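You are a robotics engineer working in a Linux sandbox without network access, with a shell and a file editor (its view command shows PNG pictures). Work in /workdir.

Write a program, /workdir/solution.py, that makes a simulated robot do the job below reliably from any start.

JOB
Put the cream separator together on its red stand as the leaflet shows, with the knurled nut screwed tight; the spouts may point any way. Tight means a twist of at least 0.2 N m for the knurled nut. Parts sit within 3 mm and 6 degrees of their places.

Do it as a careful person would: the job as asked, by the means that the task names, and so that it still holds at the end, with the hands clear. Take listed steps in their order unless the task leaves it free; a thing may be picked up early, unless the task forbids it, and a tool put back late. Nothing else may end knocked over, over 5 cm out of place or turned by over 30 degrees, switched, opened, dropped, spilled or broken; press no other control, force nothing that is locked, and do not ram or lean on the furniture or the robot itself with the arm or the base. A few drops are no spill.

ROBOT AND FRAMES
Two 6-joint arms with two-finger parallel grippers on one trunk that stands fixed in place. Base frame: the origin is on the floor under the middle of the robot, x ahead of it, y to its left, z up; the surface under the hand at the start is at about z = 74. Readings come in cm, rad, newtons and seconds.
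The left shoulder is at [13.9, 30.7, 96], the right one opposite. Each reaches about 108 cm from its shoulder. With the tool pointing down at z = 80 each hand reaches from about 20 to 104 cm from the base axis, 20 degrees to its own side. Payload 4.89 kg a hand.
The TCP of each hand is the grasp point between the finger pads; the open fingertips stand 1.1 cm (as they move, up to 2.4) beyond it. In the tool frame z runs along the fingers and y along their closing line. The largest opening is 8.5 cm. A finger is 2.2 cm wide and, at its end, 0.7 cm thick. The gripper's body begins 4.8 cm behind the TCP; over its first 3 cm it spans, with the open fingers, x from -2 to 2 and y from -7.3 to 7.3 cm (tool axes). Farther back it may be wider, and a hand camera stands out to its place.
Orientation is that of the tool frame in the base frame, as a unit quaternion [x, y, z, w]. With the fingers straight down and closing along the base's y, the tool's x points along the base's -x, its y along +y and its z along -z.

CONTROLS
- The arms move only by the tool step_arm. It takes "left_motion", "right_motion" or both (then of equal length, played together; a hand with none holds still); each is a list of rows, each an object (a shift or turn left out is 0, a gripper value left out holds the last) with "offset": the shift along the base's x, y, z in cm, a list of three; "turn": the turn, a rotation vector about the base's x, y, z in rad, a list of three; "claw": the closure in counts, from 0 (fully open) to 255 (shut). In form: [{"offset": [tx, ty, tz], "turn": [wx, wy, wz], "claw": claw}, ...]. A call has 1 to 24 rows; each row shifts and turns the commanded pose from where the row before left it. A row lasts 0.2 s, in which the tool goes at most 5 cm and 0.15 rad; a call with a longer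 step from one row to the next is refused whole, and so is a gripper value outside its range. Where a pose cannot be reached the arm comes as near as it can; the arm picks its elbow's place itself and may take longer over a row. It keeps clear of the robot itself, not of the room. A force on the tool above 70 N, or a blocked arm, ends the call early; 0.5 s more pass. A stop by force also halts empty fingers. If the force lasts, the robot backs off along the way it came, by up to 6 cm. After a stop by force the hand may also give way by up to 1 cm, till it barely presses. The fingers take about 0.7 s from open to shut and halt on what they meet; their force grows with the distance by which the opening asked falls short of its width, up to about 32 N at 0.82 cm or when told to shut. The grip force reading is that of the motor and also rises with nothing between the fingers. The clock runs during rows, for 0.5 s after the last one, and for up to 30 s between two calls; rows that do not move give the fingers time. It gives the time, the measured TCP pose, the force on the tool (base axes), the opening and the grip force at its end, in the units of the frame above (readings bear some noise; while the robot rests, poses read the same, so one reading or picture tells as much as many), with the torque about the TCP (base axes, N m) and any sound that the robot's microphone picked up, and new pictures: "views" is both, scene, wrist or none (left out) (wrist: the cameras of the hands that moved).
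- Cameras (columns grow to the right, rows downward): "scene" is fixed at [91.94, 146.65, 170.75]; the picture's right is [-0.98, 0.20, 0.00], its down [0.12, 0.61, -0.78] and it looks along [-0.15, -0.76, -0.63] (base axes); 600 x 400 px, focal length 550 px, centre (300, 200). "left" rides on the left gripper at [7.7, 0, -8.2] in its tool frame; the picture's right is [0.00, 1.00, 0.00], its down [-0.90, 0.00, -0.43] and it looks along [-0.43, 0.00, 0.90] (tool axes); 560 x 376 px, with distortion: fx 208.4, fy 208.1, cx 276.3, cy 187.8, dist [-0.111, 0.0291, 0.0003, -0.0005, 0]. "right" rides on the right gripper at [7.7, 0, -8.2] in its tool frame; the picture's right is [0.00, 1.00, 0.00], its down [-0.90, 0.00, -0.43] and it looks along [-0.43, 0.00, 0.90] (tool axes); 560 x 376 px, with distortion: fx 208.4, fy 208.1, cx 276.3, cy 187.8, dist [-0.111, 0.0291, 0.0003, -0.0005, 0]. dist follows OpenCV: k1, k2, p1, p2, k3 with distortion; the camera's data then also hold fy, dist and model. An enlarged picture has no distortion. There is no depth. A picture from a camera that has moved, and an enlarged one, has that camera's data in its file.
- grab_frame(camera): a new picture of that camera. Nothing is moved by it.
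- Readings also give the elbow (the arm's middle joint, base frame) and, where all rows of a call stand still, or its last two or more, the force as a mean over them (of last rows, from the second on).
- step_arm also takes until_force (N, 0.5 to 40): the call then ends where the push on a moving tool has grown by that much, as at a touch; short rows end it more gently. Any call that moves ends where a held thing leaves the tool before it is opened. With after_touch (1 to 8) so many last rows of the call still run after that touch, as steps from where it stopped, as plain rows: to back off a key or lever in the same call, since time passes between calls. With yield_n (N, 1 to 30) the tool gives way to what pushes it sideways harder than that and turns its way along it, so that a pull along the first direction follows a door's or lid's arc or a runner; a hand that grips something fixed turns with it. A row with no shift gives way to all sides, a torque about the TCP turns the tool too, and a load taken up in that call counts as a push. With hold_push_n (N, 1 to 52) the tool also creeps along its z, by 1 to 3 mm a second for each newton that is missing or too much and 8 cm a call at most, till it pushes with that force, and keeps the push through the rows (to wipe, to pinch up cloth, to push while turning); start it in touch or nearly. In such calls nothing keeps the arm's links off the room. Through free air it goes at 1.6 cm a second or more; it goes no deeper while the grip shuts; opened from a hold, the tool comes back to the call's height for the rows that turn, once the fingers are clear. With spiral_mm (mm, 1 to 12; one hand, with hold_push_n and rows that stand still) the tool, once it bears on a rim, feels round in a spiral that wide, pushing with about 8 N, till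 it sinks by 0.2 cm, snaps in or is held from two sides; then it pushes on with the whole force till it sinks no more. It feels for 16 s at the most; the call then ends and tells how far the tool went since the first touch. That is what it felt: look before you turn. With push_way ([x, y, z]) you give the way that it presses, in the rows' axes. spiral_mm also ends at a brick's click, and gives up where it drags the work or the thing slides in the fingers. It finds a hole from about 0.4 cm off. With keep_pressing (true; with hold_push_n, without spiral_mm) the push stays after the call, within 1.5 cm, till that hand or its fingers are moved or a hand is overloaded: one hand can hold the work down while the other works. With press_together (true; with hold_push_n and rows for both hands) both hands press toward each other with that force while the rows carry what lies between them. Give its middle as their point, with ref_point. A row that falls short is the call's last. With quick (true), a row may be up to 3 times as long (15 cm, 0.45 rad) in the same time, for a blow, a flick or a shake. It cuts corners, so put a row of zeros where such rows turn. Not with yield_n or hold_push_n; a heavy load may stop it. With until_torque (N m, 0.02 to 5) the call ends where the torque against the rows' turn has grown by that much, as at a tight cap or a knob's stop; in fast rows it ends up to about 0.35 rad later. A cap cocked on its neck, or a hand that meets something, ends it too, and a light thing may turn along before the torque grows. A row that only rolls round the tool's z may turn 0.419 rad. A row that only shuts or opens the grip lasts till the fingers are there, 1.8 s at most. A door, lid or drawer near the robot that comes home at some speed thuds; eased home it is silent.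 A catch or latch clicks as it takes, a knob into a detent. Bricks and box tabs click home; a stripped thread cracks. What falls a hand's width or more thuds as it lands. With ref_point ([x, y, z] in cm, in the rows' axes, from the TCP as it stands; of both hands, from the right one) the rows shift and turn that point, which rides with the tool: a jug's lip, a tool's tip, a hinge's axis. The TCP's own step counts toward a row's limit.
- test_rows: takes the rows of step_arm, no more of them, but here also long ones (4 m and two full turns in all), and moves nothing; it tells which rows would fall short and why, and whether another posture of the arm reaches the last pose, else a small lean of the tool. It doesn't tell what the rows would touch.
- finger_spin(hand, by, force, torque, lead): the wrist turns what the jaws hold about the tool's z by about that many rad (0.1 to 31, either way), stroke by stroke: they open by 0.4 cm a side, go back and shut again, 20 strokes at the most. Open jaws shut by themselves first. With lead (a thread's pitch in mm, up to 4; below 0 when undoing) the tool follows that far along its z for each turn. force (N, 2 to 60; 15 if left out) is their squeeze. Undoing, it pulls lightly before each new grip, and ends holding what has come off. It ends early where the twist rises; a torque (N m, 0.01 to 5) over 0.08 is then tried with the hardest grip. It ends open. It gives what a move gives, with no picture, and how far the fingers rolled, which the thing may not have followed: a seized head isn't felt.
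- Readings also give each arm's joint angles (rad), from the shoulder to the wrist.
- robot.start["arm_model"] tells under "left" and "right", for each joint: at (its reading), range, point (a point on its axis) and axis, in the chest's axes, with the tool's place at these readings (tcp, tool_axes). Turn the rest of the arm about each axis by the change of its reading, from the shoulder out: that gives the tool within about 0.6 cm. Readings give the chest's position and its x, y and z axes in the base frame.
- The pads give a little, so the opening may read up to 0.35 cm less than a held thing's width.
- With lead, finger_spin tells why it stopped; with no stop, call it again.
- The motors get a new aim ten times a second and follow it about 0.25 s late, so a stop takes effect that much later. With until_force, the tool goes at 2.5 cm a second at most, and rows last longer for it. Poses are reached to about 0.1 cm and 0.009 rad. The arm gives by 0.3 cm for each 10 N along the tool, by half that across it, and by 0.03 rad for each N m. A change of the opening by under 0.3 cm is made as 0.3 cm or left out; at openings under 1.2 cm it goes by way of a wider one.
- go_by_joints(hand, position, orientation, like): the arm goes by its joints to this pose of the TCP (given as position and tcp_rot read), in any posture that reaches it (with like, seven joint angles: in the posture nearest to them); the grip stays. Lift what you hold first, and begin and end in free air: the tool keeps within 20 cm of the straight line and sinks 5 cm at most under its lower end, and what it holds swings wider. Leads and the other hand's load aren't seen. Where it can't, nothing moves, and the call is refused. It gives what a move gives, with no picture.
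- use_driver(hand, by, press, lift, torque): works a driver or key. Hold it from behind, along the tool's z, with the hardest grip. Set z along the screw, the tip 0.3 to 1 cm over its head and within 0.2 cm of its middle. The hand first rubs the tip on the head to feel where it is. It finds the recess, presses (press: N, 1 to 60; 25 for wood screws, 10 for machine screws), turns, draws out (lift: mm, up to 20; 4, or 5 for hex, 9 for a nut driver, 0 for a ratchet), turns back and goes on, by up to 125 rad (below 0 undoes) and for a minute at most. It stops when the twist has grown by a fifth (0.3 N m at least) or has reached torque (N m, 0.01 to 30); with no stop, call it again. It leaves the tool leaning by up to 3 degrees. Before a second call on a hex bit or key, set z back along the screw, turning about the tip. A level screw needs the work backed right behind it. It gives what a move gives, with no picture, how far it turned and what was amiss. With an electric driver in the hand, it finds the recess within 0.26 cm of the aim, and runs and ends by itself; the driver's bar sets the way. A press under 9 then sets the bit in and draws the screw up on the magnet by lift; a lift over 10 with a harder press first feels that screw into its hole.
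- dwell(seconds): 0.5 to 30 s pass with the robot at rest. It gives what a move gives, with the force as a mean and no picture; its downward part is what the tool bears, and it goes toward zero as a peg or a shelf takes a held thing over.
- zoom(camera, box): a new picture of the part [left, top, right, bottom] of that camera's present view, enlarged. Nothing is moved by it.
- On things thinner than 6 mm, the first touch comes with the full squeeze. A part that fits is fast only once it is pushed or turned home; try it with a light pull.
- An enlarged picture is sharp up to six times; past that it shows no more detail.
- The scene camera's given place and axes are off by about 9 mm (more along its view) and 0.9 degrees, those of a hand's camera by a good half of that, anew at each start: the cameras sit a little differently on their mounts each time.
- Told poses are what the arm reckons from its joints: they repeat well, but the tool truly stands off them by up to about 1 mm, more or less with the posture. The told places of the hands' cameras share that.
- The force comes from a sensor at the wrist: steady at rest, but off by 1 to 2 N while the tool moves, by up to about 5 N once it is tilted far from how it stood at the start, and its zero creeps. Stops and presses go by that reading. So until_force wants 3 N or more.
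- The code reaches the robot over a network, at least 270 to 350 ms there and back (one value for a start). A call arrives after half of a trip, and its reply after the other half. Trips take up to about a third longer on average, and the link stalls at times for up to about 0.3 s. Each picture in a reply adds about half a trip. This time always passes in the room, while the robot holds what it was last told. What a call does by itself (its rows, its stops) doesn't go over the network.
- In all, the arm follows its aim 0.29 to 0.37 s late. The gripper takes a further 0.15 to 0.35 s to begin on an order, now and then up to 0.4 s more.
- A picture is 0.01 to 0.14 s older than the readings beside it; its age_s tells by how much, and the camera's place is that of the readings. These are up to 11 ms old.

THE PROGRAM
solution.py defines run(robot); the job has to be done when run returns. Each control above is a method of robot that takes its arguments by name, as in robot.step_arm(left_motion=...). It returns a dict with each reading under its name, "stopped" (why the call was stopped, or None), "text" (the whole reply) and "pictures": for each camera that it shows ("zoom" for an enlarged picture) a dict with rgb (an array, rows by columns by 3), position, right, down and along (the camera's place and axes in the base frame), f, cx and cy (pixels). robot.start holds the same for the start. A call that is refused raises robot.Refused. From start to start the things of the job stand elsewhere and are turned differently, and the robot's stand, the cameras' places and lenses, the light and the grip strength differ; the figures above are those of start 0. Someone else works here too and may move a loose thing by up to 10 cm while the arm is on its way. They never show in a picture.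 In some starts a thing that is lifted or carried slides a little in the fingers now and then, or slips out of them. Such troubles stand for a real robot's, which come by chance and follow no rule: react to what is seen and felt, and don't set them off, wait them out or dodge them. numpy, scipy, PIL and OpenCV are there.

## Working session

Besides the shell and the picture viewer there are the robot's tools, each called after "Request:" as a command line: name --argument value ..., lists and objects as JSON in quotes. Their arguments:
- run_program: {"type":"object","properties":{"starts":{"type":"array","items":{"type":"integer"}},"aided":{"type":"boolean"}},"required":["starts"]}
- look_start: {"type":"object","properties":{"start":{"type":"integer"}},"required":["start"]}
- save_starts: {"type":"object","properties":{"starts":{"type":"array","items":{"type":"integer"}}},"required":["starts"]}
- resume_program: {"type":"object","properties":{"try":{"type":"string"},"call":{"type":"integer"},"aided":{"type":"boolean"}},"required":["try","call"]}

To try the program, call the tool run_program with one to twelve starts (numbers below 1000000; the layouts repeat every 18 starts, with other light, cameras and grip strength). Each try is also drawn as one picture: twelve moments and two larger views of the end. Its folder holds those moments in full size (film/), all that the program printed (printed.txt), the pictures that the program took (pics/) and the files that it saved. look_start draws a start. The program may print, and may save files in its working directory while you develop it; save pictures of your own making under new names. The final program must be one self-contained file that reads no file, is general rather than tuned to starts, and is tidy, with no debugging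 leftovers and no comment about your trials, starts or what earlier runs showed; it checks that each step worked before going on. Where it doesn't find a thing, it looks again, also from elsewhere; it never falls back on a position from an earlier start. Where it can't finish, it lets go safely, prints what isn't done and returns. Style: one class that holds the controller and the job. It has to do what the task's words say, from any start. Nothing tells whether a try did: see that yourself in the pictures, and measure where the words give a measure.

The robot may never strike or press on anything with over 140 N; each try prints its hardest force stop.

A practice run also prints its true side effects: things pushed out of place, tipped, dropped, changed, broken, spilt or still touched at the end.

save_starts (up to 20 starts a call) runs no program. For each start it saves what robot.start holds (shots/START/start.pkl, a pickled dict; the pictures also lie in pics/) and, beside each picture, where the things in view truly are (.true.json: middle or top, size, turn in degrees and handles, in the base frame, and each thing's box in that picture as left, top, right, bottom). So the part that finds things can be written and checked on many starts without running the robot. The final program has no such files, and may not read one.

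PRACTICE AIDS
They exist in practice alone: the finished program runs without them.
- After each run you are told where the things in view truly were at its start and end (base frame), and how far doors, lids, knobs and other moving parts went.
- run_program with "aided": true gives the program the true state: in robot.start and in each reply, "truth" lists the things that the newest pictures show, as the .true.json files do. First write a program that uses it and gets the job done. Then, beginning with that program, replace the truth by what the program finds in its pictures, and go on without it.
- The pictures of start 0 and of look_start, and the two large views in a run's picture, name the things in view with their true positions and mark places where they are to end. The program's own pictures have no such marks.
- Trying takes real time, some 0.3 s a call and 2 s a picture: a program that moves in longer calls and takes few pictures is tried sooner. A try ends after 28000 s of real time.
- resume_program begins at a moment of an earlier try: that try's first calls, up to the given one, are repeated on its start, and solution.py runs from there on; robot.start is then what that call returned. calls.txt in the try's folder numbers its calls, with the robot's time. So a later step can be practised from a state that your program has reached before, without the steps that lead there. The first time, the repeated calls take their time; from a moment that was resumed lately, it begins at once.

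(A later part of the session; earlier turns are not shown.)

```bash
cd /workdir && cat src/c_motion.py
```

```text
    # ------------------------------------------------------------------ the arms and what is in their way

    def shoulder(self, hand):
        return np.add(self.robot.start['arm_model'][hand]['point'][0], self.robot.start['chest position'])

    def arm(self, tools, hand, gap):
        """For tool frames: balls round the arm (the fingers' first), their radii, the slack in
        reach (below 0: out of reach) and the yaw that the joints' turns add up to."""
        base = self.shoulder(hand)
        side = np.sign(base[1])
        along = tools[:, :3, 2]
        head = tools[:, :3, 3] - 24.2 * along
        distance = norm(head[:, :2] - base[:2])
        heading = (np.arctan2(head[:, 1] - base[1], head[:, 0] - base[0]) +
                   side * np.arcsin(np.minimum(13.4 / distance, 1)))
        out, left = circle(1, 0, heading), circle(1, 0, heading + np.pi / 2)
        inward, link = -side * left, unit(np.cross(along, left))
        wrist = head - 10 * link
        forward, upward = ((wrist - base) * out).sum(1), wrist[:, 2] - base[2]
        span = np.hypot(forward, upward)
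        rise = np.arctan2(upward, forward) + np.arccos(np.clip((span ** 2 + 269.6) / (85 * span), -1, 1))
        elbow = base + 42.5 * (np.cos(rise)[:, None] * out + np.sin(rise)[:, None] * UP)
        roll = np.arctan2((np.cross(link, tools[:, :3, 0]) * along).sum(1), -(link * tools[:, :3, 0]).sum(1))
        slack = np.min([80.6 - span, forward - np.interp(upward, (0, 10), (20, 12)), 20 * (2.95 - np.abs(roll)),
                        40 * (.9 - np.abs((along * left).sum(1)))], 0)
        half, tip = gap / 2, fingertip(gap)
        own = [(0, way * y, z, r) for way in (1, -1) for y, z, r in (
            (half + .4, tip - 1.1, 1.2), (half + .7, tip - 3.3, 1.5), (half + 1.3, tip - 6.2, 2.2), (4.2, -8, 2.5))]
        own += [(0, 0, -10, 4), (8.2, 0, -9.3, 2.4), (-4.2, 0, -10.3, 2.8)]
        own += [(0, 0, z, 4.3) for z in (-14.5, -19, -23, -26)]
        own = np.array(own)
        joint = wrist - 12.7 * inward
        links = [(wrist + 5 * link, 4.3), (wrist - link, 4.3), (wrist - 6 * inward, 4.3),
                 (joint - 2 * inward, 4.2), (joint + 2 * inward, 4.2), (elbow, 6.2), (elbow + 13.8 * inward, 6.5)]
        links += [(joint + share * (elbow - joint), 4.2) for share in np.arange(.12, .9, .125)]
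        links += [(base + 13.8 * inward + share * (elbow - base), 5.8) for share in (.25, .5, .75)]
        balls = np.concatenate([carry(tools, own[:, :3]), np.stack([ball for ball, _ in links], 1)], 1)
        return balls, np.r_[own[:, 3], [radius for _, radius in links]], slack, heading + roll

    def poses_of(self, tools, hand):
        upright = tools[:, :3, :3] @ DOWN
        lean = swing(upright[:, :, 2])
        twist = spin(-lean) @ upright
        yaw = np.arctan2(twist[:, 1, 0], twist[:, 0, 0])
        lean = np.einsum('nij,nj->ni', spin(-yaw[:, None] * UP), lean)
        yaw += 2 * np.pi * np.round((self.arm(tools, hand, 0)[3] - yaw) / (2 * np.pi))
        return np.c_[tools[:, :3, 3], yaw, lean[:, :2]]

    def posts(self, near, holders):
        """Upright cylinders (x, y, radius, top, may the fingers touch it) round all that stands about."""
        posts = [(70, 0, 999, self.table, bool(near))]
        posts += [(*post, any(norm(thing.pose[:2, 3] - post[:2]) < holders for thing in near)) for post in self.holders]
        for thing in self.stack + self.waiting:
            x, y, foot = thing.pose[:3, 3]
            touch = any(thing is other for other in near)
            outline = np.array(PARTS[thing.kind]['outline'])
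            radius, height = extent(thing.kind)
            posts.append((x, y, radius, foot + outline[outline[:, 0] > .6 * radius, 1].max(), touch))
            posts.append((x, y, outline[outline[:, 0] <= .6 * radius, 0].max(initial=0) * .7, foot + height, touch))
            if 'pipe' in PARTS[thing.kind]:
                height, length = PARTS[thing.kind]['pipe']
                posts += [(x, y, .75, z + .9, False)
                          for x, y, z in carry(thing.pose, circle(np.linspace(6.4, length - .5, 4), height, 0))]
        if self.leaflet is None:
            posts.append((110, 0, 82, self.table + LEAFLET[2], False))
        else:
            beside = frame(self.stack[0].pose[:3, 3], self.leaflet[:3, :3])
            crank = [(x, 7.5, 0) for x in range(-2, 10, 2)] + [(8, 9.5, 0), (8, 11.5, 0)]
            posts += [(x, y, 1.4, self.table + 10.5, False) for x, y, _ in carry(beside, np.array(crank))]
            posts.append((*beside[:2, 3], 8.5, self.table + 1.5, False))
        return np.array(posts, float)

    @staticmethod
    def hull(kind):
        """Points round a part, in its frame."""
        radius, height = extent(kind)
        angles = np.arange(16) * np.pi / 8
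        points = [circle(radius, 0, angles), circle(radius, height, angles), np.zeros((1, 3))]
        if 'pipe' in PARTS[kind]:
            height, length = PARTS[kind]['pipe']
            points.append(circle(np.linspace(7, length + .5, 4), height - .7, 0))
        return np.vstack(points)

    def clearance(self, tools, hand, gap, load=None, near=(), holders=2):
        """For each tool frame, the room round arm and load points; below 0 also when out of reach.

        Fingers and load may touch the things in near, and the holders within that distance of them.
        """
        balls, radii, slack, _ = self.arm(tools, hand, gap)
        touching = np.arange(len(radii)) < 9
        if load is not None:
            balls = np.concatenate([balls, load], 1)
            radii, touching = np.r_[radii, np.zeros(load.shape[1])], np.r_[touching, np.ones(load.shape[1], bool)]
        posts = self.posts(near, holders)
        beside = np.hypot(balls[..., :1] - posts[:, 0], balls[..., 1:2] - posts[:, 1]) - posts[:, 2]
        above = balls[..., 2:] - posts[:, 3]
        room = np.where((beside > 0) & (above > 0), np.hypot(beside, above), np.maximum(beside, above))
        room = np.where(touching[:, None] & (posts[:, 4] > 0), 99, room).min(2)
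        if self.leaflet is not None:
            half, back, high = LEAFLET
            x, y, z = np.moveaxis(carry(np.linalg.inv(self.leaflet), balls), -1, 0)
            front, top = (z * back - y * high) / np.hypot(back, high), z - high
            at_edge = (y < back) & ((y - back) * back + top * high > 0)
            across = np.where(at_edge, np.hypot(y - back, top), np.maximum(np.maximum(front, top), y - 38))
            past = np.abs(x) - half
            room = np.minimum(room, np.where((across > 0) & (past > 0), np.hypot(across, past),
                                             np.maximum(across, past)) - .5)
        other = self.helper if hand == self.hand else self.hand
        others, sizes, _, _ = self.arm(self.tool(other)[None], other, self.gap(other))
        squares = np.square(balls).sum(-1)[..., None] + np.square(others[0]).sum(-1) - 2 * balls @ others[0].T
        room = np.minimum(room, (np.sqrt(np.abs(squares)) - sizes).min(2))
        for goal in self.unreached:
            slack[norm(carry(tools, np.eye(3) * -12) - carry(goal, np.eye(3) * -12)).max(1) < 3] = -1
        return np.where(slack < 0, slack - 9, (room - radii).min(1))

    @staticmethod
    def between(corners, pace):
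        """Poses along straight stretches between these, at most this share of a full row apart."""
        poses = [corners[0][None]]
        for start, end in zip(corners, corners[1:]):
            step = end - start
            rows = max(norm(step[:3]) / 4.8, (abs(step[3]) + norm(step[4:])) / .146)
            poses.append(np.linspace(start, end, int(np.ceil(rows / pace - 1e-6)) + 1)[1:])
        return np.vstack(poses)

    def route(self, goal, hand, gap):
        """The corners of a short and clear way from where a hand is to a tool frame."""
        start, end = self.poses_of(np.stack([self.tool(hand), goal]), hand)
        load = carry(self.held.grip, self.hull(self.held.kind)) if self.held and hand == self.hand else None

        def room(poses):
            tools = tool_frames(poses)
            return self.clearance(tools, hand, gap, None if load is None else carry(tools, load))

        def lack(way):
            """How much room is wanting along a way; less is asked near ends that have little."""
            poses = self.between(way, .4)
            wanted = [free + .3 * norm(poses[:, :3] - pose[:3]) - .1 for free, pose in zip(ends, (start, end))]
            return np.maximum(np.minimum(3, np.minimum(*wanted)) - room(poses), 0)[1:]

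        ends = np.maximum(room(np.stack([start, end])), 0)
        if not lack([start, end]).any():
            return [start, end]
        aside = unit(np.cross(UP, end[:3] - start[:3]))
        levels = [min(start[2], end[2]) + 3] + [max(start[2], end[2]) + more for more in (0, 4, 9, 15, 22, 30)]
        ways = []
        for level, draw, bend in itertools.product(levels, (0, 7, 16), (0, 10, -10, 22, -22)):
            first, last = start.copy(), end.copy()
            for corner in (first, last):
                home = self.shoulder(hand)[:2] - corner[:2]
                corner[:2] += unit(home) * np.clip(norm(home) - 70, 0, draw)
                corner[2] = max(corner[2], level)
            ways.append(np.array([start, first, (first + last) / 2 + np.r_[bend * aside, 0, 0, 0], last, end]))
        ways.sort(key=lambda way: len(self.between(way, .25)) + .5 * way[:, 2].max())
        best, least = None, np.inf
        for count in range(len(ways) + 900):
            way = ways[count] if count < len(ways) else best + np.outer(
                np.eye(5)[self.random.integers(1, 4)],
                self.random.normal(size=6) * (5, 5, 5, .3, .1, .1) * self.random.choice([.3, 1, 2]))
            cost = norm(lack(way))
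            if cost < least:
                best, least = way, cost
            if least < (.3 if count > len(ways) else 1e-6):
                break
        if lack(best).max() > 2:
            raise RuntimeError('there is no clear way for the %s hand' % hand)
        return best

    # ------------------------------------------------------------------ moving

    def play(self, rows, hand=None, **options):
        """Plays rows, in as many calls as it takes. Returns why it was stopped, if it was."""
        for first in range(0, len(rows), 24):
            self.state = self.robot.step_arm(**{(hand or self.hand) + '_motion': rows[first:first + 24]}, **options)
            if self.state['stopped']:
                break
        return self.state['stopped']

    @staticmethod
    def counts(gap):
        return int(np.clip(round(255 * (1 - gap / 8.5)), 0, 255))

    def rows_along(self, corners, pace=1.):
        tools = tool_frames(self.between(corners, pace))
        turns = tools[1:, :3, :3] @ np.swapaxes(tools[:-1, :3, :3], 1, 2)
        return [{'offset': offset.tolist(), 'turn': Rotation.from_matrix(turn).as_rotvec().tolist()}
                for offset, turn in zip(np.diff(tools[:, :3, 3], axis=0), turns)]

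    def rows_to(self, goal, hand=None, pace=1.):
        hand = hand or self.hand
        return self.rows_along(self.poses_of(np.stack([self.tool(hand), goal]), hand), pace)

    @staticmethod
    def rows_by(shift, step):
        count = max(1, int(np.ceil(norm(shift) / step)))
        return [{'offset': (np.asarray(shift) / count).tolist()} for _ in range(count)]

    def travel(self, goal, hand=None, gap=None):
        """Goes through free air to a tool frame, setting empty fingers to this opening on the way."""
        hand = hand or self.hand
        for _ in range(3):
            rows = self.rows_along(self.route(goal, hand, max(gap or 0, self.gap(hand))), .7 if self.held else 1.)
            if gap is not None:
                rows = [{**(rows or [{}])[0], 'claw': self.counts(gap)}] + rows[1:] + [{}] * (4 - len(rows))
            stopped = self.play(rows, hand)
            self.check_hold()
            miss = np.linalg.inv(goal) @ self.tool(hand)
            if norm(miss[:3, 3]) < .5 and np.trace(miss[:3, :3]) > 2.998:
                return
            if stopped:
                self.play(self.rows_by(3 * UP, 1.5), hand)
        self.unreached.append(goal)
        raise RuntimeError('the %s hand did not get where it should' % hand)

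    def check_hold(self):
        """Raises when the part that should be in the fingers is gone, and notes where to look for it."""
        thing = self.held
        if thing is None or self.gap() > max(np.multiply(PARTS[thing.kind]['grip'][3], (.4, 1)) - (0, .9)):
            return
        self.held = None
        pose = self.tool() @ thing.grip
        back = (thing.pose - pose)[:3, 3] * (1, 1, 0)
        self.lost_at[thing.kind] = pose[:3, 3] + unit(back) * min(norm(back) / 2, 5)
        if norm((thing.goal - pose)[:2, 3]) < 4:
            thing.pose = frame(thing.goal[:3, 3], upright(pose))
            self.waiting.append(thing)
        raise RuntimeError('the %s slipped from the fingers' % thing.kind)

    def strain(self, room):
        """The cost of having only so much room."""
        return np.where(room < .3, 999 - room, 2 * np.square(np.maximum(3.5 - room, 0)))

    def aim_at(self, point, distance):
        """Takes the camera to where it sees a point from about this far, clear of the shut fingers."""
        home = point[:2] - self.shoulder(self.hand)[:2]
        turns, tilts, factors = np.array(list(itertools.product((0, .6, -.6, 1.3, -1.3), np.arange(5) * .2,
                                                                (1, 1.25, 1.6)))).T
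        poses = np.c_[np.tile(point, (len(turns), 1)), np.arctan2(home[1], home[0]) + turns, 0 * tilts, -tilts]
        tools = tool_frames(poses) @ frame(np.outer(factors * distance, (.23, 0, -1)) - (5.8, 0, 0))
        costs = np.abs(turns) + 5 * tilts + 4 * factors + self.strain(self.clearance(tools, self.hand, 0))
        self.travel(tools[np.argmin(costs)], gap=0)

    def look_at(self, point, distance=34.):
        """A wide and an enlarged view of the table round a point."""
        self.aim_at(point, distance)
        rows, columns = self.robot.start['pictures'][self.hand]['rgb'].shape[:2]
        return [self.wide_view(), self.zoom([.2 * columns, .08 * rows, .8 * columns, .68 * rows])]

    # ------------------------------------------------------------------ grips

    @staticmethod
    def grips(radius, low, high, width, tilts, flare=0.):
        """Tool frames in a part's frame that pinch it, tilted about the closing line; and those tilts."""
        pad = np.array(list(itertools.product(np.linspace(-1.1, 1.1, 12), [0],
                                              fingertip(width) - np.linspace(0, 2.4, 13))))
        found = []
        for tilt, side in itertools.product(tilts, (1, -1) if radius else (1,)):
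            axes = spin([0, -tilt, 0]) @ DOWN
            x, _, z = (pad @ axes.T).T
            middle = x[z <= z.min() + high - low].mean()
            wall = frame([0, side * radius, low], spin([-side * flare, 0, 0]))
            found.append((wall @ frame([-middle, 0, -z.min()], axes), tilt))
        return [np.array(column) for column in zip(*found)]

    @staticmethod
    def pinch_of(kind, grips):
        """For tool frames in a part's frame: frames in the middle of the pinch, with y along the closing line."""
        radius, low, high, _, _ = PARTS[kind]['grip']
        across = unit(grips[:, :3, 1] * (1, 1, 0))
        side = np.sign((across * grips[:, :3, 3]).sum(1, keepdims=True))
        return frame(radius * side * across + UP * (low + high) / 2) @ turned(np.arctan2(-across[:, 0], across[:, 1]))

    def seat_of(self, kind):
        """The frame of the place where the next part belongs."""
        guide = next(thing for thing in self.stack if thing.kind == PARTS[kind]['onto'])
        height = PARTS[kind]['seat'] + DISC_PITCH * sum(thing.kind == kind for thing in self.stack)
        place = carry(guide.pose, UP[None] * extent(guide.kind)[1] * .8)[0, :2]
        if extent(kind)[0] > 5:     # the wide parts have play, which must not add up
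            place = (place + self.stack[0].pose[:2, 3]) / 2
        return frame([*place, self.table + height])

    def over_stand(self, pose):
        return norm(pose[:2, 3] - self.stack[0].pose[:2, 3]) < 4

    def top_at(self, pose):
        """How high the stack or the holder at a part's place reaches."""
        tops = [top for x, y, _, top in self.holders if np.hypot(x - pose[0, 3], y - pose[1, 3]) < 2]
        if self.over_stand(pose):
            tops += [thing.pose[2, 3] + extent(thing.kind)[1] for thing in self.stack]
        return max(tops + [pose[2, 3] + .5])

    def clear_of(self, pose):
        """The shift that lifts a part from this place, clear of what it sits on."""
        return UP * (self.top_at(pose) + 2.5 - pose[2, 3])

    def rise_over(self, kind, pose):
        """The shift that lifts the fingers from their grip on a part, to look at it from clear above."""
        top = max(extent(kind)[1], self.top_at(pose) - pose[2, 3] if self.over_stand(pose) else 0)
        return UP * (top - PARTS[kind]['grip'][1] + (5.5 if 'disc' in kind else 4))

    def at_rest(self, kind, pose):
        """Whether a part stands upright and as high as it does while it waits for its turn."""
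        return abs(pose[2, 3] - self.table - PARTS[kind]['rest']) < .3 and pose[2, 2] > np.cos(.08)

    def ways_to_take(self, thing):
        """Tool frames in a waiting part's frame, by tilt and by turn; their tilts; and the room they have."""
        kind, pose = thing.kind, thing.pose
        radius, low, high, width, opening = PARTS[kind]['grip']
        flare = PARTS[kind].get('flare', 0)
        if pose[2, 2] < .6:
            tilts = (-.6, -.8, -1, -1.2, .6, .8, 1, 1.2)
        elif kind == 'rubber ring':
            tilts = (-.8, .8)
        else:
            tilts = (0, -.2, -.4, -.6, -.8, .2, .4) + ((-.95, .6, .8) if radius else ())
        grips, tilts = self.grips(radius, low, high, width, tilts, flare)
        level = np.arctan2(pose[2, 1], pose[2, 0]) if pose[2, 2] < np.cos(.05) else 0
        tools = pose @ (turned(TURNS + level)[None] @ grips[:, None]).reshape(-1, 4, 4)
        near = [thing] + (self.stack if self.over_stand(pose) else [])
        if self.at_rest(kind, pose):
            room = self.clearance(tools, self.hand, opening, near=near)
        else:
            tips = carry(tools, np.array(list(itertools.product((1.1, -1.1), (width / 2, -width / 2), [fingertip(width)]))))
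            tools[:, 2, 3] += np.maximum(max(lowest(kind, pose), self.table) - .1 - tips[..., 2].min(1), 0)
            room, lenient = (self.clearance(tools, self.hand, opening, near=near, holders=reach) for reach in (2, 12))
            room = np.maximum(room, np.minimum(lenient, 1 + room / 6))
        room = np.minimum(room, self.clearance(frame(self.rise_over(kind, pose)) @ tools, self.hand, opening))
        room[np.abs(np.abs(tools[:, 2, 1]) - flare) > (.35 if kind == 'rubber ring' else .08)] = -9
        return np.linalg.inv(pose) @ tools, tilts, room.reshape(len(tilts), -1)

    def plan_grip(self, thing):
        """The tool frame, in the part's frame, that suits both taking it and setting it down at its goal."""
        kind, hand, near = thing.kind, self.hand, self.stack + [thing]
        radius, _, _, width, opening = PARTS[kind]['grip']
        grips, tilts, room = self.ways_to_take(thing)
        takes, gives, over = thing.pose @ grips, thing.goal @ grips, frame(self.clear_of(thing.goal))
        load = np.tile(carry(over @ thing.goal, self.hull(kind)[:33]), (len(gives), 1, 1))
        take_costs = self.strain(room)
        give_costs = self.strain(np.minimum(self.clearance(gives, hand, opening, near=near),
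                                            self.clearance(over @ gives, hand, width, load, near))).reshape(room.shape)
        if kind == 'rubber ring' and self.at_rest(kind, thing.pose):
            rest = min((holder[:2] for holder in self.holders), key=lambda place: norm(thing.pose[:2, 3] - place))
            walls = (thing.pose @ self.pinch_of(kind, grips))[:, :2, 3]
            take_costs += 12 * np.square((walls - rest) @ thing.pose[:2, 1]).reshape(room.shape)
        take_yaws, give_yaws = (self.poses_of(tools, hand)[:, 3].reshape(room.shape) for tools in (takes, gives))
        now = self.poses_of(self.tool()[None], hand)[0, 3]
        leaning = np.where(tilts > 0, 30, 14) * np.abs(tilts) + (0 if radius else 30) * (tilts != 0)
        take_costs += 1.5 * np.abs(take_yaws - now) + leaning[:, None]
        total = take_costs + (give_costs[:, None] + 2 * np.abs(give_yaws[:, None] - take_yaws[..., None])).min(2)
        if total.min() > 900:
            self.doubt(thing, 'out of reach')
        return grips[np.argmin(total + self.random.uniform(0, .5, room.shape))]

    def plan_seating(self, turns):
        """The tool frame that holds the part upright at its goal, turned by the best of these angles."""
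        thing = self.held
        now = self.tool() @ thing.grip
        parts = frame(thing.goal[:3, 3]) @ turned(turns) @ frame([0, 0, 0], upright(now))
        tools = parts @ np.linalg.inv(thing.grip)
        room = np.minimum(*(self.clearance(lift @ tools, self.hand, PARTS[thing.kind]['grip'][4],
                                           carry(lift @ parts, self.hull(thing.kind)), self.stack + [thing])
                            for lift in (np.eye(4), frame(self.clear_of(thing.goal)))))
        yaws = self.poses_of(np.concatenate([self.tool()[None], tools]), self.hand)[:, 3]
        return tools[np.argmin(self.strain(room) + 2 * np.abs(yaws[1:] - yaws[0]))]
```

```bash
cd /workdir && cat src/d_job.py
```

```text
    # ------------------------------------------------------------------ getting to know the table

    def survey(self):
        """Finds the stand, the leaflet and the parts, and measures how the hand camera sits."""
        start = [self.view_of(picture, camera) for camera, picture in self.robot.start['pictures'].items()]
        foot, _ = self.spot_stand(start)
        self.hand, self.helper = sorted(('left', 'right'), key=lambda hand: norm(self.shoulder(hand) - foot))
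        self.park(self.helper)
        out = unit((foot - self.shoulder(self.hand)) * (1, 1, 0))
        views = []
        for ahead, aside in ((-14, 0), (10, 0), (0, 25), (0, -25), (-35, 0)):
            views += self.look_at(foot + ahead * out + aside * np.cross(UP, out))
            place, redness = self.spot_stand(views[::2])
            if len(views) >= 4 and redness > .8:
                break
        else:
            raise RuntimeError('the red stand is nowhere to be seen')
        self.stack = [SimpleNamespace(kind='stand', pose=frame(place))]
        self.find_leaflet(start + views[::2])
        views += self.look_at(carry(self.leaflet, np.array([[-30., -14, 0]]))[0])
        self.measure_stand()
        for point in ((36, -24, 0), (36, 0, 0)):
            views += self.look_at(carry(self.leaflet, np.array([point], float))[0])
        self.find_leaflet(views[::2])
        self.recognise(views)
        for point in ((-38, 4, 0), (45, 12, 0), (0, -32, 0), (-35, -30, 0), (50, -30, 0)):
            if self.missing():
                views += self.look_at(carry(self.leaflet, np.array([point], float))[0])
                self.recognise(views[-6:])
        self.holders = [(*thing.pose[:2, 3], PARTS[thing.kind]['holder'][0], self.table + PARTS[thing.kind]['holder'][1])
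                        for thing in self.waiting if 'holder' in PARTS[thing.kind]]

    def park(self, hand):
        """Takes a hand out of the way, to its own side."""
        shoulder = self.shoulder(hand)
        self.travel(frame(shoulder + (42, 7 * np.sign(shoulder[1]), 19), DOWN), hand)

    def measure_stand(self):
        """Looks at the stand from near and far and from several sides, to calibrate the camera on it."""
        views = []
        for attempt in range(2):
            stand = self.stack[0].pose
            out = unit(stand[:2, 3] - self.shoulder(self.hand)[:2])
            heading = np.arctan2(out[1], out[0])
            for height, turn, aside in ((33, .4, 12), (19, 1.4, 0), (14.5, 0, 0), (19, -1.4, 0)):
                yaw = heading + turn + .3 * attempt
                point = stand[:3, 3] + circle(aside, height, yaw + np.pi / 2)
                self.travel(tool_frames(np.r_[point, yaw, 0, 0]), gap=8.5)
                views.append(self.close_view('stand', stand))
            if self.calibrate(views):
                return
            self.mount_error, self.table = np.zeros(6), TABLE
            self.stack[0].pose = frame(self.spot_stand(views + self.look_at(stand[:3, 3]))[0])
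        raise RuntimeError('the stand could not be measured')

    def search(self, kind):
        """The nearest waiting part of a kind. If one is missing, looks where it was lost, then everywhere."""
        around = np.r_[self.lost_at.get(kind, self.stack[0].pose[:3, 3])[:2], self.table]
        places = [(36, -24, 0), (36, 2, 0), (5, -28, 0), (-28, -22, 0), (-35, 0, 0)]
        views = []
        for point in (around, around + (-5, 6, 0), around + (-5, -6, 0), *carry(self.leaflet, np.array(places, float))):
            if kind in self.missing():
                views += self.look_at(point, 22 if len(views) < 6 else 27)
                self.recognise(views[-4:], fallen=True)
        for point in (around, *self.empty_places[::-1][:2]):
            if kind in self.missing():
                self.spot_fallen(kind, np.r_[point[:2], self.table])
        known = [thing for thing in self.waiting if thing.kind == kind]
        if not known:
            doubted, self.empty_places = self.empty_places, []
            raise (RuntimeError if doubted else LookupError)('the %s is nowhere to be seen' % kind)
        return min(known, key=lambda thing: norm(thing.pose[:2, 3] - self.stack[0].pose[:2, 3]) -
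                   99 * (not self.at_rest(kind, thing.pose)))

    def spot_fallen(self, kind, around):
        """Looks at a place from three sides and adds a part that lies near it to the waiting ones."""
        views = [self.without_known(self.look_at(around + shift, 22)[1]) for shift in circle(6, 0, TURNS[4::8])]
        pose, quality = self.fit_fallen(kind, around, 11, views)
        if self.likeness(kind, pose, quality, views) > .35:
            self.waiting.append(SimpleNamespace(kind=kind, pose=self.with_heading(kind, pose, views)))

    # ------------------------------------------------------------------ taking a part

    def forget(self, thing):
        self.waiting = [other for other in self.waiting if other is not thing]

    def doubt(self, thing, reason):
        """Drops what is known of a waiting part, so that it is searched for, and raises."""
        self.forget(thing)
        self.lost_at.setdefault(thing.kind, thing.pose[:3, 3])
        self.empty_places.append(thing.pose[:3, 3])
        raise RuntimeError('the %s is %s' % (thing.kind, reason))

    def locate(self, thing, views, spread):
        """Measures a waiting part anew and tells how far from its known place it is."""
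        kind, before, height = thing.kind, thing.pose, extent(thing.kind)[1]
        resting, on_table = self.at_rest(kind, before), not self.over_stand(before)
        pose, quality = self.fit(kind, before, views, (spread, spread, .03, 0, 0, 0))
        if quality < .6 or not resting:
            fits = [self.fit(kind, before, views, (spread, spread, .4, .12, .12, 0), tries=9000)]
            if on_table and not resting and fits[0][1] < .75:
                fits.append(self.fit_fallen(kind, carry(before, UP[None] * height / 2)[0], 2.4, views))
            askew, better = max(fits, key=lambda fit: fit[1])
            if better > max(quality + .05, .55):
                pose, quality = askew, better
        if quality < .4 or quality < .6 and on_table and self.tint_match(kind, pose, views) < .05:
            self.doubt(thing, 'not where it was')
        for level in self.table + np.array([0, PARTS[kind]['rest']]):
            if pose[2, 2] > np.cos(.08) and .1 < abs(pose[2, 3] - level) < .5:
                pose = self.fit(kind, frame([*pose[:2, 3], level], upright(pose)), views, (.2, .2, 0, 0, 0, 0))[0]
        if not resting:
            pose = self.with_heading(kind, pose, views)
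        if kind not in self.missing():
            self.lost_at.pop(kind, None)
        thing.pose = pose
        return norm(pose[:3, 3] - before[:3, 3]) + 8 * norm(pose[:3, :3] - before[:3, :3]).max()

    def take(self, thing):
        """Looks at a waiting part from just above, pinches it and lifts it clear."""
        kind = thing.kind
        width, opening = PARTS[kind]['grip'][3:]
        for _ in range(3):
            if 'pipe' in PARTS[kind]:
                self.bring_near(thing)
            grip, rise = self.plan_grip(thing), self.rise_over(kind, thing.pose)
            self.travel(frame(rise) @ thing.pose @ grip, gap=opening)
            if self.locate(thing, [self.close_view(kind, thing.pose)], .5) < 1:
                break
        else:
            self.doubt(thing, 'not clearly seen')
        pose = thing.pose
        goal = pose @ grip
        self.play(self.rows_to(frame(rise) @ goal, pace=.5))
        if self.play(self.rows_by(goal[:3, 3] - self.tool()[:3, 3], 1.5), until_force=8):
            if self.tool()[2, 3] > goal[2, 3] + .25:
                self.play(self.rows_by(rise, 3))
                self.unreached.append(goal)
                raise RuntimeError('the fingers met something over the %s' % kind)
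        back = np.linalg.inv(self.tool())
        pinch = pose @ self.pinch_of(kind, grip[None])[0]
        self.play([{'claw': self.counts(width - 1)}])
        if not max(.5 * width - .1, width - .6) < self.gap() < width + .45:
            self.release(opening, rise)
            raise RuntimeError('the fingers did not close on the %s' % kind)
        self.forget(thing)
        thing.grip, thing.pinch, self.held = back @ pose, back @ pinch, thing
        self.play([{'claw': 255, **row} for row in self.rows_by(self.clear_of(pose), 1.5)])
        self.check_hold()

    def release(self, opening, shift, hand=None):
        if (hand or self.hand) == self.hand:
            self.held = None
        self.play([{'claw': self.counts(opening)}, {}] + self.rows_by(shift, 2.5), hand)

    # ------------------------------------------------------------------ a spout that stands too far off

    def bring_near(self, spout):
        """Looks at a spout, and moves it by its pipe for as long as the fingers can't get at its wall."""
        for _ in range(5):
            views = self.look_at(spout.pose[:3, 3] + 3 * UP, 22)
            self.locate(spout, views, 1)
            spout.pose = self.with_heading(spout.kind, spout.pose, views)
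            if self.over_stand(spout.pose) or self.ways_to_take(spout)[2].max() > 1:
                return
            pinch, room = self.pipe_pinch(spout, spout.pose)
            if room > 1.2:
                self.drag(spout, pinch)
            else:
                self.swing_pipe(spout)

    def room_without(self, thing, tools, gap, **options):
        """The room at tool frames, were this waiting part not there."""
        waiting = self.waiting
        self.forget(thing)
        room = self.clearance(tools, self.hand, gap, **options)
        self.waiting = waiting
        return room

    def pipe_pinch(self, spout, pose):
        """The roomiest tool frame that pinches the end of a spout's pipe at this place, and its room."""
        height, length = PARTS[spout.kind]['pipe']
        angles = np.array(list(itertools.product(np.arange(-1.1, 1.11, .07), np.arange(-.3, .91, .07), (0, np.pi))))
        tools = pose @ frame([length - 1.4, 0, height], Rotation.from_euler('XYZ', angles).as_matrix() @ DOWN)
        tools = tools @ frame([0, 0, -1.1])
        room = np.minimum(self.room_without(spout, tools, 4.5), self.room_without(spout, tools @ frame([0, 0, -4]), 4.5))
        return tools[np.argmax(room)], room.max()

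    def drag(self, spout, pinch):
        """Pulls a spout by its pipe over the table, to where its wall can be pinched."""
        start = spout.pose
        shifts = circle(np.array([6., 8, 10, 12, 14])[:, None], 0, TURNS).reshape(-1, 3)
        costs = 0
        for share in (.4, .7, 1):
            moves = frame(share * shifts)
            room = self.room_without(spout, moves @ pinch, 4.5, near=[spout],
                                     load=carry(moves @ start, self.hull(spout.kind)))
            costs = np.maximum(costs, self.strain(room))
        for index in np.flatnonzero(costs < 900):
            spout.pose = frame(shifts[index]) @ start
            costs[index] += 2 * np.square(max(4 - self.ways_to_take(spout)[2].max(), 0))
        spout.pose, shift = start, shifts[np.argmin(costs)]
        if costs.min() > 900:
            raise RuntimeError('there is no room to pull the %s nearer' % spout.kind)
        back = -4 * pinch[:3, 2]
        self.travel(frame(back) @ pinch, gap=4.5)
        self.play(self.rows_by(-back, 1), until_force=8)
        self.play([{'claw': 255}])
        if self.gap() > .6:
            before = self.tool()[:3, 3]
            self.play(self.rows_by(shift, 1), until_force=15)
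            spout.pose = frame((self.tool()[:3, 3] - before) * (1, 1, 0)) @ start
        self.release(4.5, back)

    def swing_pipe(self, spout):
        """Turns a spout's pipe into reach by pushing it with the tap plug, and puts the plug back."""
        height, length = PARTS[spout.kind]['pipe']

        def swung(angle):
            """A spout that is pushed at its pipe turns about a point behind its middle."""
            return spout.pose @ frame([-3, 0, 0]) @ turned(angle) @ frame([3, 0, 0])

        angle = max((.4, .6, .8, 1, 1.3, -.4, -.6, -.8, -1, -1.3),
                    key=lambda angle: self.pipe_pinch(spout, swung(angle))[1] - .5 * abs(angle))
        points = carry(swung(np.linspace(-.21 * np.sign(angle), angle - .12 * np.sign(angle), 5)),
                       np.array([[length - 1.8, 0, height]]))[:, 0]
        plug = self.search('tap plug')
        plug.goal = plug.pose
        self.take(plug)
        plug.goal = plug.pose
        way = self.plan_sweep(spout, [points[0] + 3.2 * UP, *points, points[-1] + 3.2 * UP])
        if way is not None:
            self.travel(way[0])
            if not self.play(self.rows_along(self.poses_of(way[:-1], self.hand), .15), until_force=9):
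                spout.pose = swung(angle)
            self.play(self.rows_by(3.2 * UP, 1.5))
        self.seat()
        self.waiting.append(plug)
        if way is None:
            raise LookupError('the %s is out of reach' % spout.kind)

    def plan_sweep(self, spout, points):
        """Tool frames that lead the held plug's lower end through these points, if there is room."""
        leans = np.array(list(itertools.product(np.arange(-.72, .73, .04), np.arange(-.72, .73, .04), [0])))
        leans = leans[norm(leans) < .7]
        best, least = None, 900
        for turn in TURNS[::4]:
            tools = [frame(point, spin(leans)) @ turned(turn) @ frame(-.9 * UP) @ np.linalg.inv(self.held.grip)
                     for point in points]
            costs = [self.strain(self.room_without(spout, choices, 1.8)) for choices in tools]
            changes = 300 * np.square(leans[:, None] - leans).sum(-1)
            for index in range(len(points) - 2, -1, -1):
                costs[index] += (changes + costs[index + 1]).min(1)
            picks = [np.argmin(costs[0])]
            for cost in costs[1:]:
                picks.append(np.argmin(changes[picks[-1]] + cost))
            if costs[0].min() < least:
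                best, least = np.array([choices[pick] for choices, pick in zip(tools, picks)]), costs[0].min()
        return best

    # ------------------------------------------------------------------ fitting a part

    def bodies(self):
        return [(thing.kind, thing.pose) for thing in self.stack]

    def measure_held(self):
        """Measures how the part sits in the fingers and, where it shows, the part that is to guide it."""
        thing, tool = self.held, self.tool()
        pose = tool @ thing.grip
        view = self.close_view(thing.kind, pose)
        sag = 0 if PARTS[thing.kind]['grip'][0] == 0 else .04 if thing.kind == 'rubber ring' else .08
        spread = np.array((.25, .06 + 1.5 * sag, .1 + sag, .015 + sag, .05, .02))
        pinch = tool @ thing.pinch
        pose, quality = self.fit(thing.kind, pose, [view], spread, pinch)
        if quality < .5:
            pose, quality = max((pose, quality), self.fit(thing.kind, tool @ thing.grip, [view, self.wide_view()],
                                                          3 * spread, pinch, tries=9000), key=lambda fit: fit[1])
        self.check_hold()
        if quality > .3:
            thing.grip = np.linalg.inv(tool) @ pose

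    def lower(self, distance, force, slow=1.3):
        """Lowers the hand, the last stretch slowly, till it meets this force. Tells whether it did."""
        slow = min(distance, slow)
        rows = self.rows_by(-UP * (distance - slow), 1.5) + self.rows_by(-UP * slow, max(.14, slow / 18))
        stopped = self.play(rows, until_force=force)
        self.check_hold()
        return bool(stopped)

    def height_left(self):
        """How high the held part is over its goal."""
        return (self.tool() @ self.held.grip)[2, 3] - self.held.goal[2, 3]

    def hover(self, height):
        """Brings the held part exactly over its goal, this high."""
        for _ in range(4):
            miss = (self.held.goal - self.tool() @ self.held.grip)[:3, 3] + height * UP
            if norm(miss * (1, 1, .2)) > .04:
                self.play(self.rows_by(miss, 1))
        self.check_hold()

    def enter_tube(self):
        """Lines the held plug's foot up with the tank's tube, both seen in one picture, and pushes it in."""
        plug = self.held
        self.hover(6.3)
        view = self.close_view('tube', plug.goal)
        foot, quality = self.fit('plug foot', self.tool() @ plug.grip, [view], (.12, .12, 0, 0, 0, 0))
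        if quality > .2:
            plug.grip = np.linalg.inv(self.tool()) @ foot
        tube, quality = self.fit('tube', plug.goal, [view], (.2, .2, 0, 0, 0, 0), others=[(plug.kind, foot)])
        if quality > .4:
            plug.goal = tube
        self.hover(2.2)
        self.lower(self.height_left() + .5, 12, 2.7)
        if self.height_left() > 1.55:
            self.play([{}] * 4, hold_push_n=12, spiral_mm=3, push_way=[0, 0, -1])
        self.measure_held()
        return self.height_left() < 1.55

    def set_down(self):
        """Lowers the held part from over its goal. Tells whether it gets there."""
        kind, seat = self.held.kind, self.held.goal
        if kind == 'tap plug' and self.over_stand(seat):
            return self.enter_tube()
        short = self.release_height(kind, seat)
        touched = self.lower(self.height_left() - short + (0 if short else .5), 5)
        return not touched or self.height_left() < max(short + SLACK, 1.1 if kind == 'knurled nut' else .5)

    def release_height(self, kind, seat):
        """How high over its seat a part is let go, where the hand can't follow it all the way down."""
        if kind == 'skimming disc':
            stem = self.stack[1].pose[2, 3] + extent('bowl bottom')[1]
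            return max(.45, stem - 4.5 - (self.tool()[2, 3] - (self.tool() @ self.held.grip)[2, 3]) - seat[2, 3])
        return PARTS[kind].get('drop', 0)

    def seat(self):
        """Carries the held part over its goal, lowers it there and lets go."""
        thing = self.held
        kind, seat, over = thing.kind, thing.goal, self.clear_of(thing.goal)
        self.travel(frame(over) @ self.plan_seating(TURNS))
        for nudge in ((0, 0), (0, 0), (.12, 0), (-.06, .1), (-.06, -.1), (.2, .15), (-.2, .15), (0, -.25)):
            self.measure_held()
            goal = frame(over + (*nudge, 0)) @ self.plan_seating(np.zeros(1))
            for _ in range(2):
                if norm((self.tool() @ thing.grip - goal @ thing.grip)[:2, 2:] @ [[0, 5], [1, 1]]).max() > .04:
                    self.play(self.rows_to(goal, pace=.4))
            if self.set_down():
                break
            self.play(self.rows_by(over - UP * self.height_left(), 2))
            self.check_hold()
        else:
            raise RuntimeError('the %s does not go down onto its seat' % kind)
        thing.pose = self.tool() @ thing.grip @ frame(-UP * self.release_height(kind, seat))
        top = max(self.top_at(seat), thing.pose[2, 3] + extent(kind)[1])
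        self.release(PARTS[kind]['grip'][4], UP * max(5, top + 5.4 - self.tool()[2, 3]))

    def inspect(self, thing, lifted=0.):
        """Measures a part on the stand and tells whether it sits in its place, or so much higher."""
        kind, others = thing.kind, self.bodies()[1:2]
        expected = frame(self.seat_of(kind)[:3, 3] + UP * lifted, upright(thing.pose))
        for again in (True,) if kind == 'rubber ring' else (False, True):
            if again:
                self.aim_at(expected[:3, 3] + UP * extent(kind)[1], 13)
            view = self.close_view(kind, expected)
            thing.pose, quality = self.fit(kind, expected, [view], (.12, .12, .15, .02, .02, 0), others=others)
            if again and quality < .6:
                pose, better = self.fit(kind, expected @ frame(UP), [view], (.5, .5, 1.5, .12, .12, 0),
                                        others=others, tries=9000)
                if better > quality + .1:
                    thing.pose, quality = pose, better
            miss = thing.pose[:3, 3] - expected[:3, 3]
            if (quality > (.35 if again else .6) and max(norm(miss[:2]), abs(miss[2])) < SLACK and
                    thing.pose[2, 2] > np.cos(.07) and (kind != 'rubber ring' or self.shows_rubber(view, expected))):
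                return True
        return False

    def shows_rubber(self, view, pose):
        """Whether the ring's red shows all round this place, whose steel has edges much like the ring's."""
        points = carry(pose, circle(*TINTS['rubber ring'][:2], np.arange(36) * np.pi / 18))
        redness = self.colours(view, points, self.bodies()[1:2])[:, 0]
        return np.sum(redness > .5) > .85 * np.isfinite(redness).sum()

    def add(self, kind):
        """Fits the next part, trying again when it has been moved, is lost or sits badly."""
        thing = None
        for _ in range(8):
            try:
                if self.held is None:
                    if not any(thing is other for other in self.waiting):
                        thing = self.search(kind)
                    thing.goal = self.seat_of(kind)
                    self.take(thing)
                self.seat()
                if kind == 'tap plug':
                    self.press_home(thing)
                if kind == 'tap plug' or self.inspect(thing, .85 if kind == 'knurled nut' else 0):
                    self.stack.append(thing)
                    self.empty_places, self.unreached = [], []
                    return
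                self.waiting.append(thing)
            except RuntimeError as trouble:
                print('Trying again:', trouble)
        raise LookupError('the %s could not be fitted' % kind)

    def press_home(self, plug):
        """Presses the plug home with the shut fingertips, after setting it upright if it leans.

        It is never lifted again, for it would take the tank along.
        """
        seat, height = self.seat_of(plug.kind), extent(plug.kind)[1]
        for attempt in range(4):
            top = carry(plug.pose, height * UP[None])[0]
            over = frame(top + 5 * UP) @ turned(TURNS) @ frame(np.zeros(3), DOWN)
            yaws = self.poses_of(np.concatenate([self.tool()[None], over]), self.hand)[:, 3]
            room = self.clearance(frame(-5 * UP) @ over, self.hand, 4)
            over = over[np.argmin(self.strain(room) + np.abs(yaws[1:] - yaws[0]))]
            lean = (seat[:3, 3] - top) * (1, 1, 0)
            if attempt and norm(lean) > .25:
                self.travel(over, gap=4)
                self.play(self.rows_by(-4.7 * UP, 1), until_force=8)
                self.play([{'claw': 255}])
                self.play(self.rows_by(lean, .1))
                self.release(4, 5 * UP)
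                over = frame(lean) @ over
            self.travel(over, gap=0)
            self.lower(5 - fingertip(0) + top[2] - seat[2, 3] - height + 1.8, 38, 4)
            self.play(self.rows_by(5 * UP, 1.5))
            if self.inspect(plug):
                return
        raise LookupError('the plug does not sit upright in the tank')

    # ------------------------------------------------------------------ the nut

    def hold_hood(self, turning):
        """The other hand takes the hood from the side and presses it down, so that the bowl can't turn."""
        hood = frame(next(thing for thing in self.stack if thing.kind == 'bowl hood').pose[:3, 3])
        grips, tilts = self.grips(0, 1, 3.7, 7.2, (1, 1.1, 1.15, 1.2, 1.25, 1.3, 1.35))
        tools = (hood @ turned(np.arange(72) * np.pi / 36)[None] @ grips[:, None]).reshape(-1, 4, 4)
        back = frame([0, 0, -7])
        room = np.minimum(self.clearance(tools, self.helper, 8.5, near=self.stack),
                          self.clearance(tools @ back, self.helper, 8.5, near=self.stack))
        balls, radii, _, _ = self.arm(tools, self.helper, 7.2)
        sweep, sizes, _, _ = self.arm(turning, self.hand, 4.2)
        apart = norm(balls[:, :15, None, None] - sweep[:, :11]) - radii[:15, None, None] - sizes[:11]
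        costs = self.strain(room) + 25 * (apart.min((1, 3)) < .9).mean(1) + 3 * np.repeat(tilts, 72)
        if costs.min() > 900:
            raise LookupError('the other hand can not reach the hood')
        goal = tools[np.argmin(costs)]
        self.travel(goal @ back, self.helper, 8.5)
        if self.play(self.rows_by(goal[:3, 3] - self.tool(self.helper)[:3, 3], 1), self.helper, until_force=10):
            if norm(goal[:3, 3] - self.tool(self.helper)[:3, 3]) > 1:
                raise RuntimeError('the other hand met something on its way to the hood')
        self.play([{'claw': 255}], self.helper)
        if abs(self.gap(self.helper) - 7.1) > .5:
            raise RuntimeError('the other hand did not close on the hood')
        self.play(self.rows_by(-.8 * UP, .2), self.helper)

    def roll_rows(self, angle, step):
        count = max(1, int(np.ceil(abs(angle) / step)))
        return [{'turn': (self.tool()[:3, 2] * angle / count).tolist()} for _ in range(count)]

    def screw_down(self, nut, tools):
        """Turns the nut stroke by stroke till it takes the twist asked for. Tells whether it does."""
        poses = self.poses_of(tools, self.hand)
        order = np.argsort(poses[:, 3])
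        free = np.r_[False, self.clearance(tools[order], self.hand, 4.2, near=self.stack + [nut]) > .8, False]
        first, last = max(np.flatnonzero(np.diff(free)).reshape(-1, 2), key=np.ptp, default=(0, 0))
        if last - first < 4:
            raise RuntimeError('there is no room to turn the nut')
        begin, stroke = tools[order[last - 1]], poses[order[last - 1], 3] - poses[order[first], 3]
        self.travel(frame(5 * UP) @ begin, gap=4.4)
        self.play(self.rows_by(begin[:3, 3] + .1 * UP - self.tool()[:3, 3], 1.5), until_force=8)
        snug = False
        for count in range(int(80 / stroke) + 2):
            idle = self.state[self.hand + '_torque'][2]
            self.play([{'claw': 255}])
            if abs(self.gap() - 2.95) > .4:
                raise RuntimeError('the fingers did not close on the nut')
            if count == 0:
                self.play(self.rows_by(-.2 * UP, .1))
            if snug and self.twist_home(min(stroke, 1.8), idle):
                return True
            yaw = self.poses_of(self.tool()[None], self.hand)[0, 3]
            snug = bool(self.play(self.roll_rows(yaw - poses[order[first], 3], .3), until_torque=.15))
            yaw = self.poses_of(self.tool()[None], self.hand)[0, 3]
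            self.play([{'claw': self.counts(4.2)}] + self.roll_rows(yaw - poses[order[last - 1], 3], .41))
        return False

    def twist_home(self, angle, idle):
        """Turns on in small steps, by this angle at most, till the wrist at rest bears the twist asked for."""
        for _ in range(int(angle / .12)):
            self.play(self.roll_rows(.12, .06))
            if self.state[self.hand + '_torque'][2] - idle > TIGHT:
                return True
        return False

    def tighten(self):
        """Screws the nut tight while the other hand keeps the bowl from turning."""
        nut = self.stack.pop()
        grip = self.grips(0, .35, 1.2, 2.95, (0,))[0][0]
        turning = self.seat_of(nut.kind) @ turned(np.arange(48) * np.pi / 24) @ grip
        for _ in range(3):
            tight = False
            try:
                self.hold_hood(turning)
                tight = self.screw_down(nut, turning)
            except RuntimeError as trouble:
                print('Trying again:', trouble)
            self.release(5, 6 * UP)
            if norm(self.tool(self.helper)[:2, 3] - nut.pose[:2, 3]) < 8:
                self.release(8.5, -8 * self.tool(self.helper)[:3, 2], self.helper)
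            if self.inspect(nut) and tight:
                self.stack.append(nut)
                self.park(self.helper)
                return
        raise LookupError('the nut could not be screwed tight')

    # ------------------------------------------------------------------ the job

    def stand_back(self):
        """Puts down what is still held, where it was taken, and takes both hands clear."""
        if self.held:
            self.held.goal = self.held.pose
            with suppress(RuntimeError, self.robot.Refused):
                self.seat()
        with suppress(RuntimeError, self.robot.Refused):
            if self.held:
                self.lower(self.tool()[2, 3] - self.table, 5)
                self.release(PARTS[self.held.kind]['grip'][4], 10 * UP)
        for hand in (self.hand, self.helper):
            with suppress(RuntimeError, self.robot.Refused):
                self.park(hand)

    def run(self):
        try:
            self.survey()
            for kind in ORDER:
                self.add(kind)
                if kind == 'knurled nut':
                    self.tighten()
            print('The separator is put together.')
        except (LookupError, RuntimeError, self.robot.Refused) as trouble:
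            print('Not finished: %s. Not fitted: %s.' % (trouble, ', '.join(ORDER[max(len(self.stack) - 1, 0):])))
        self.stand_back()


def run(robot):
    Assembler(robot).run()
```

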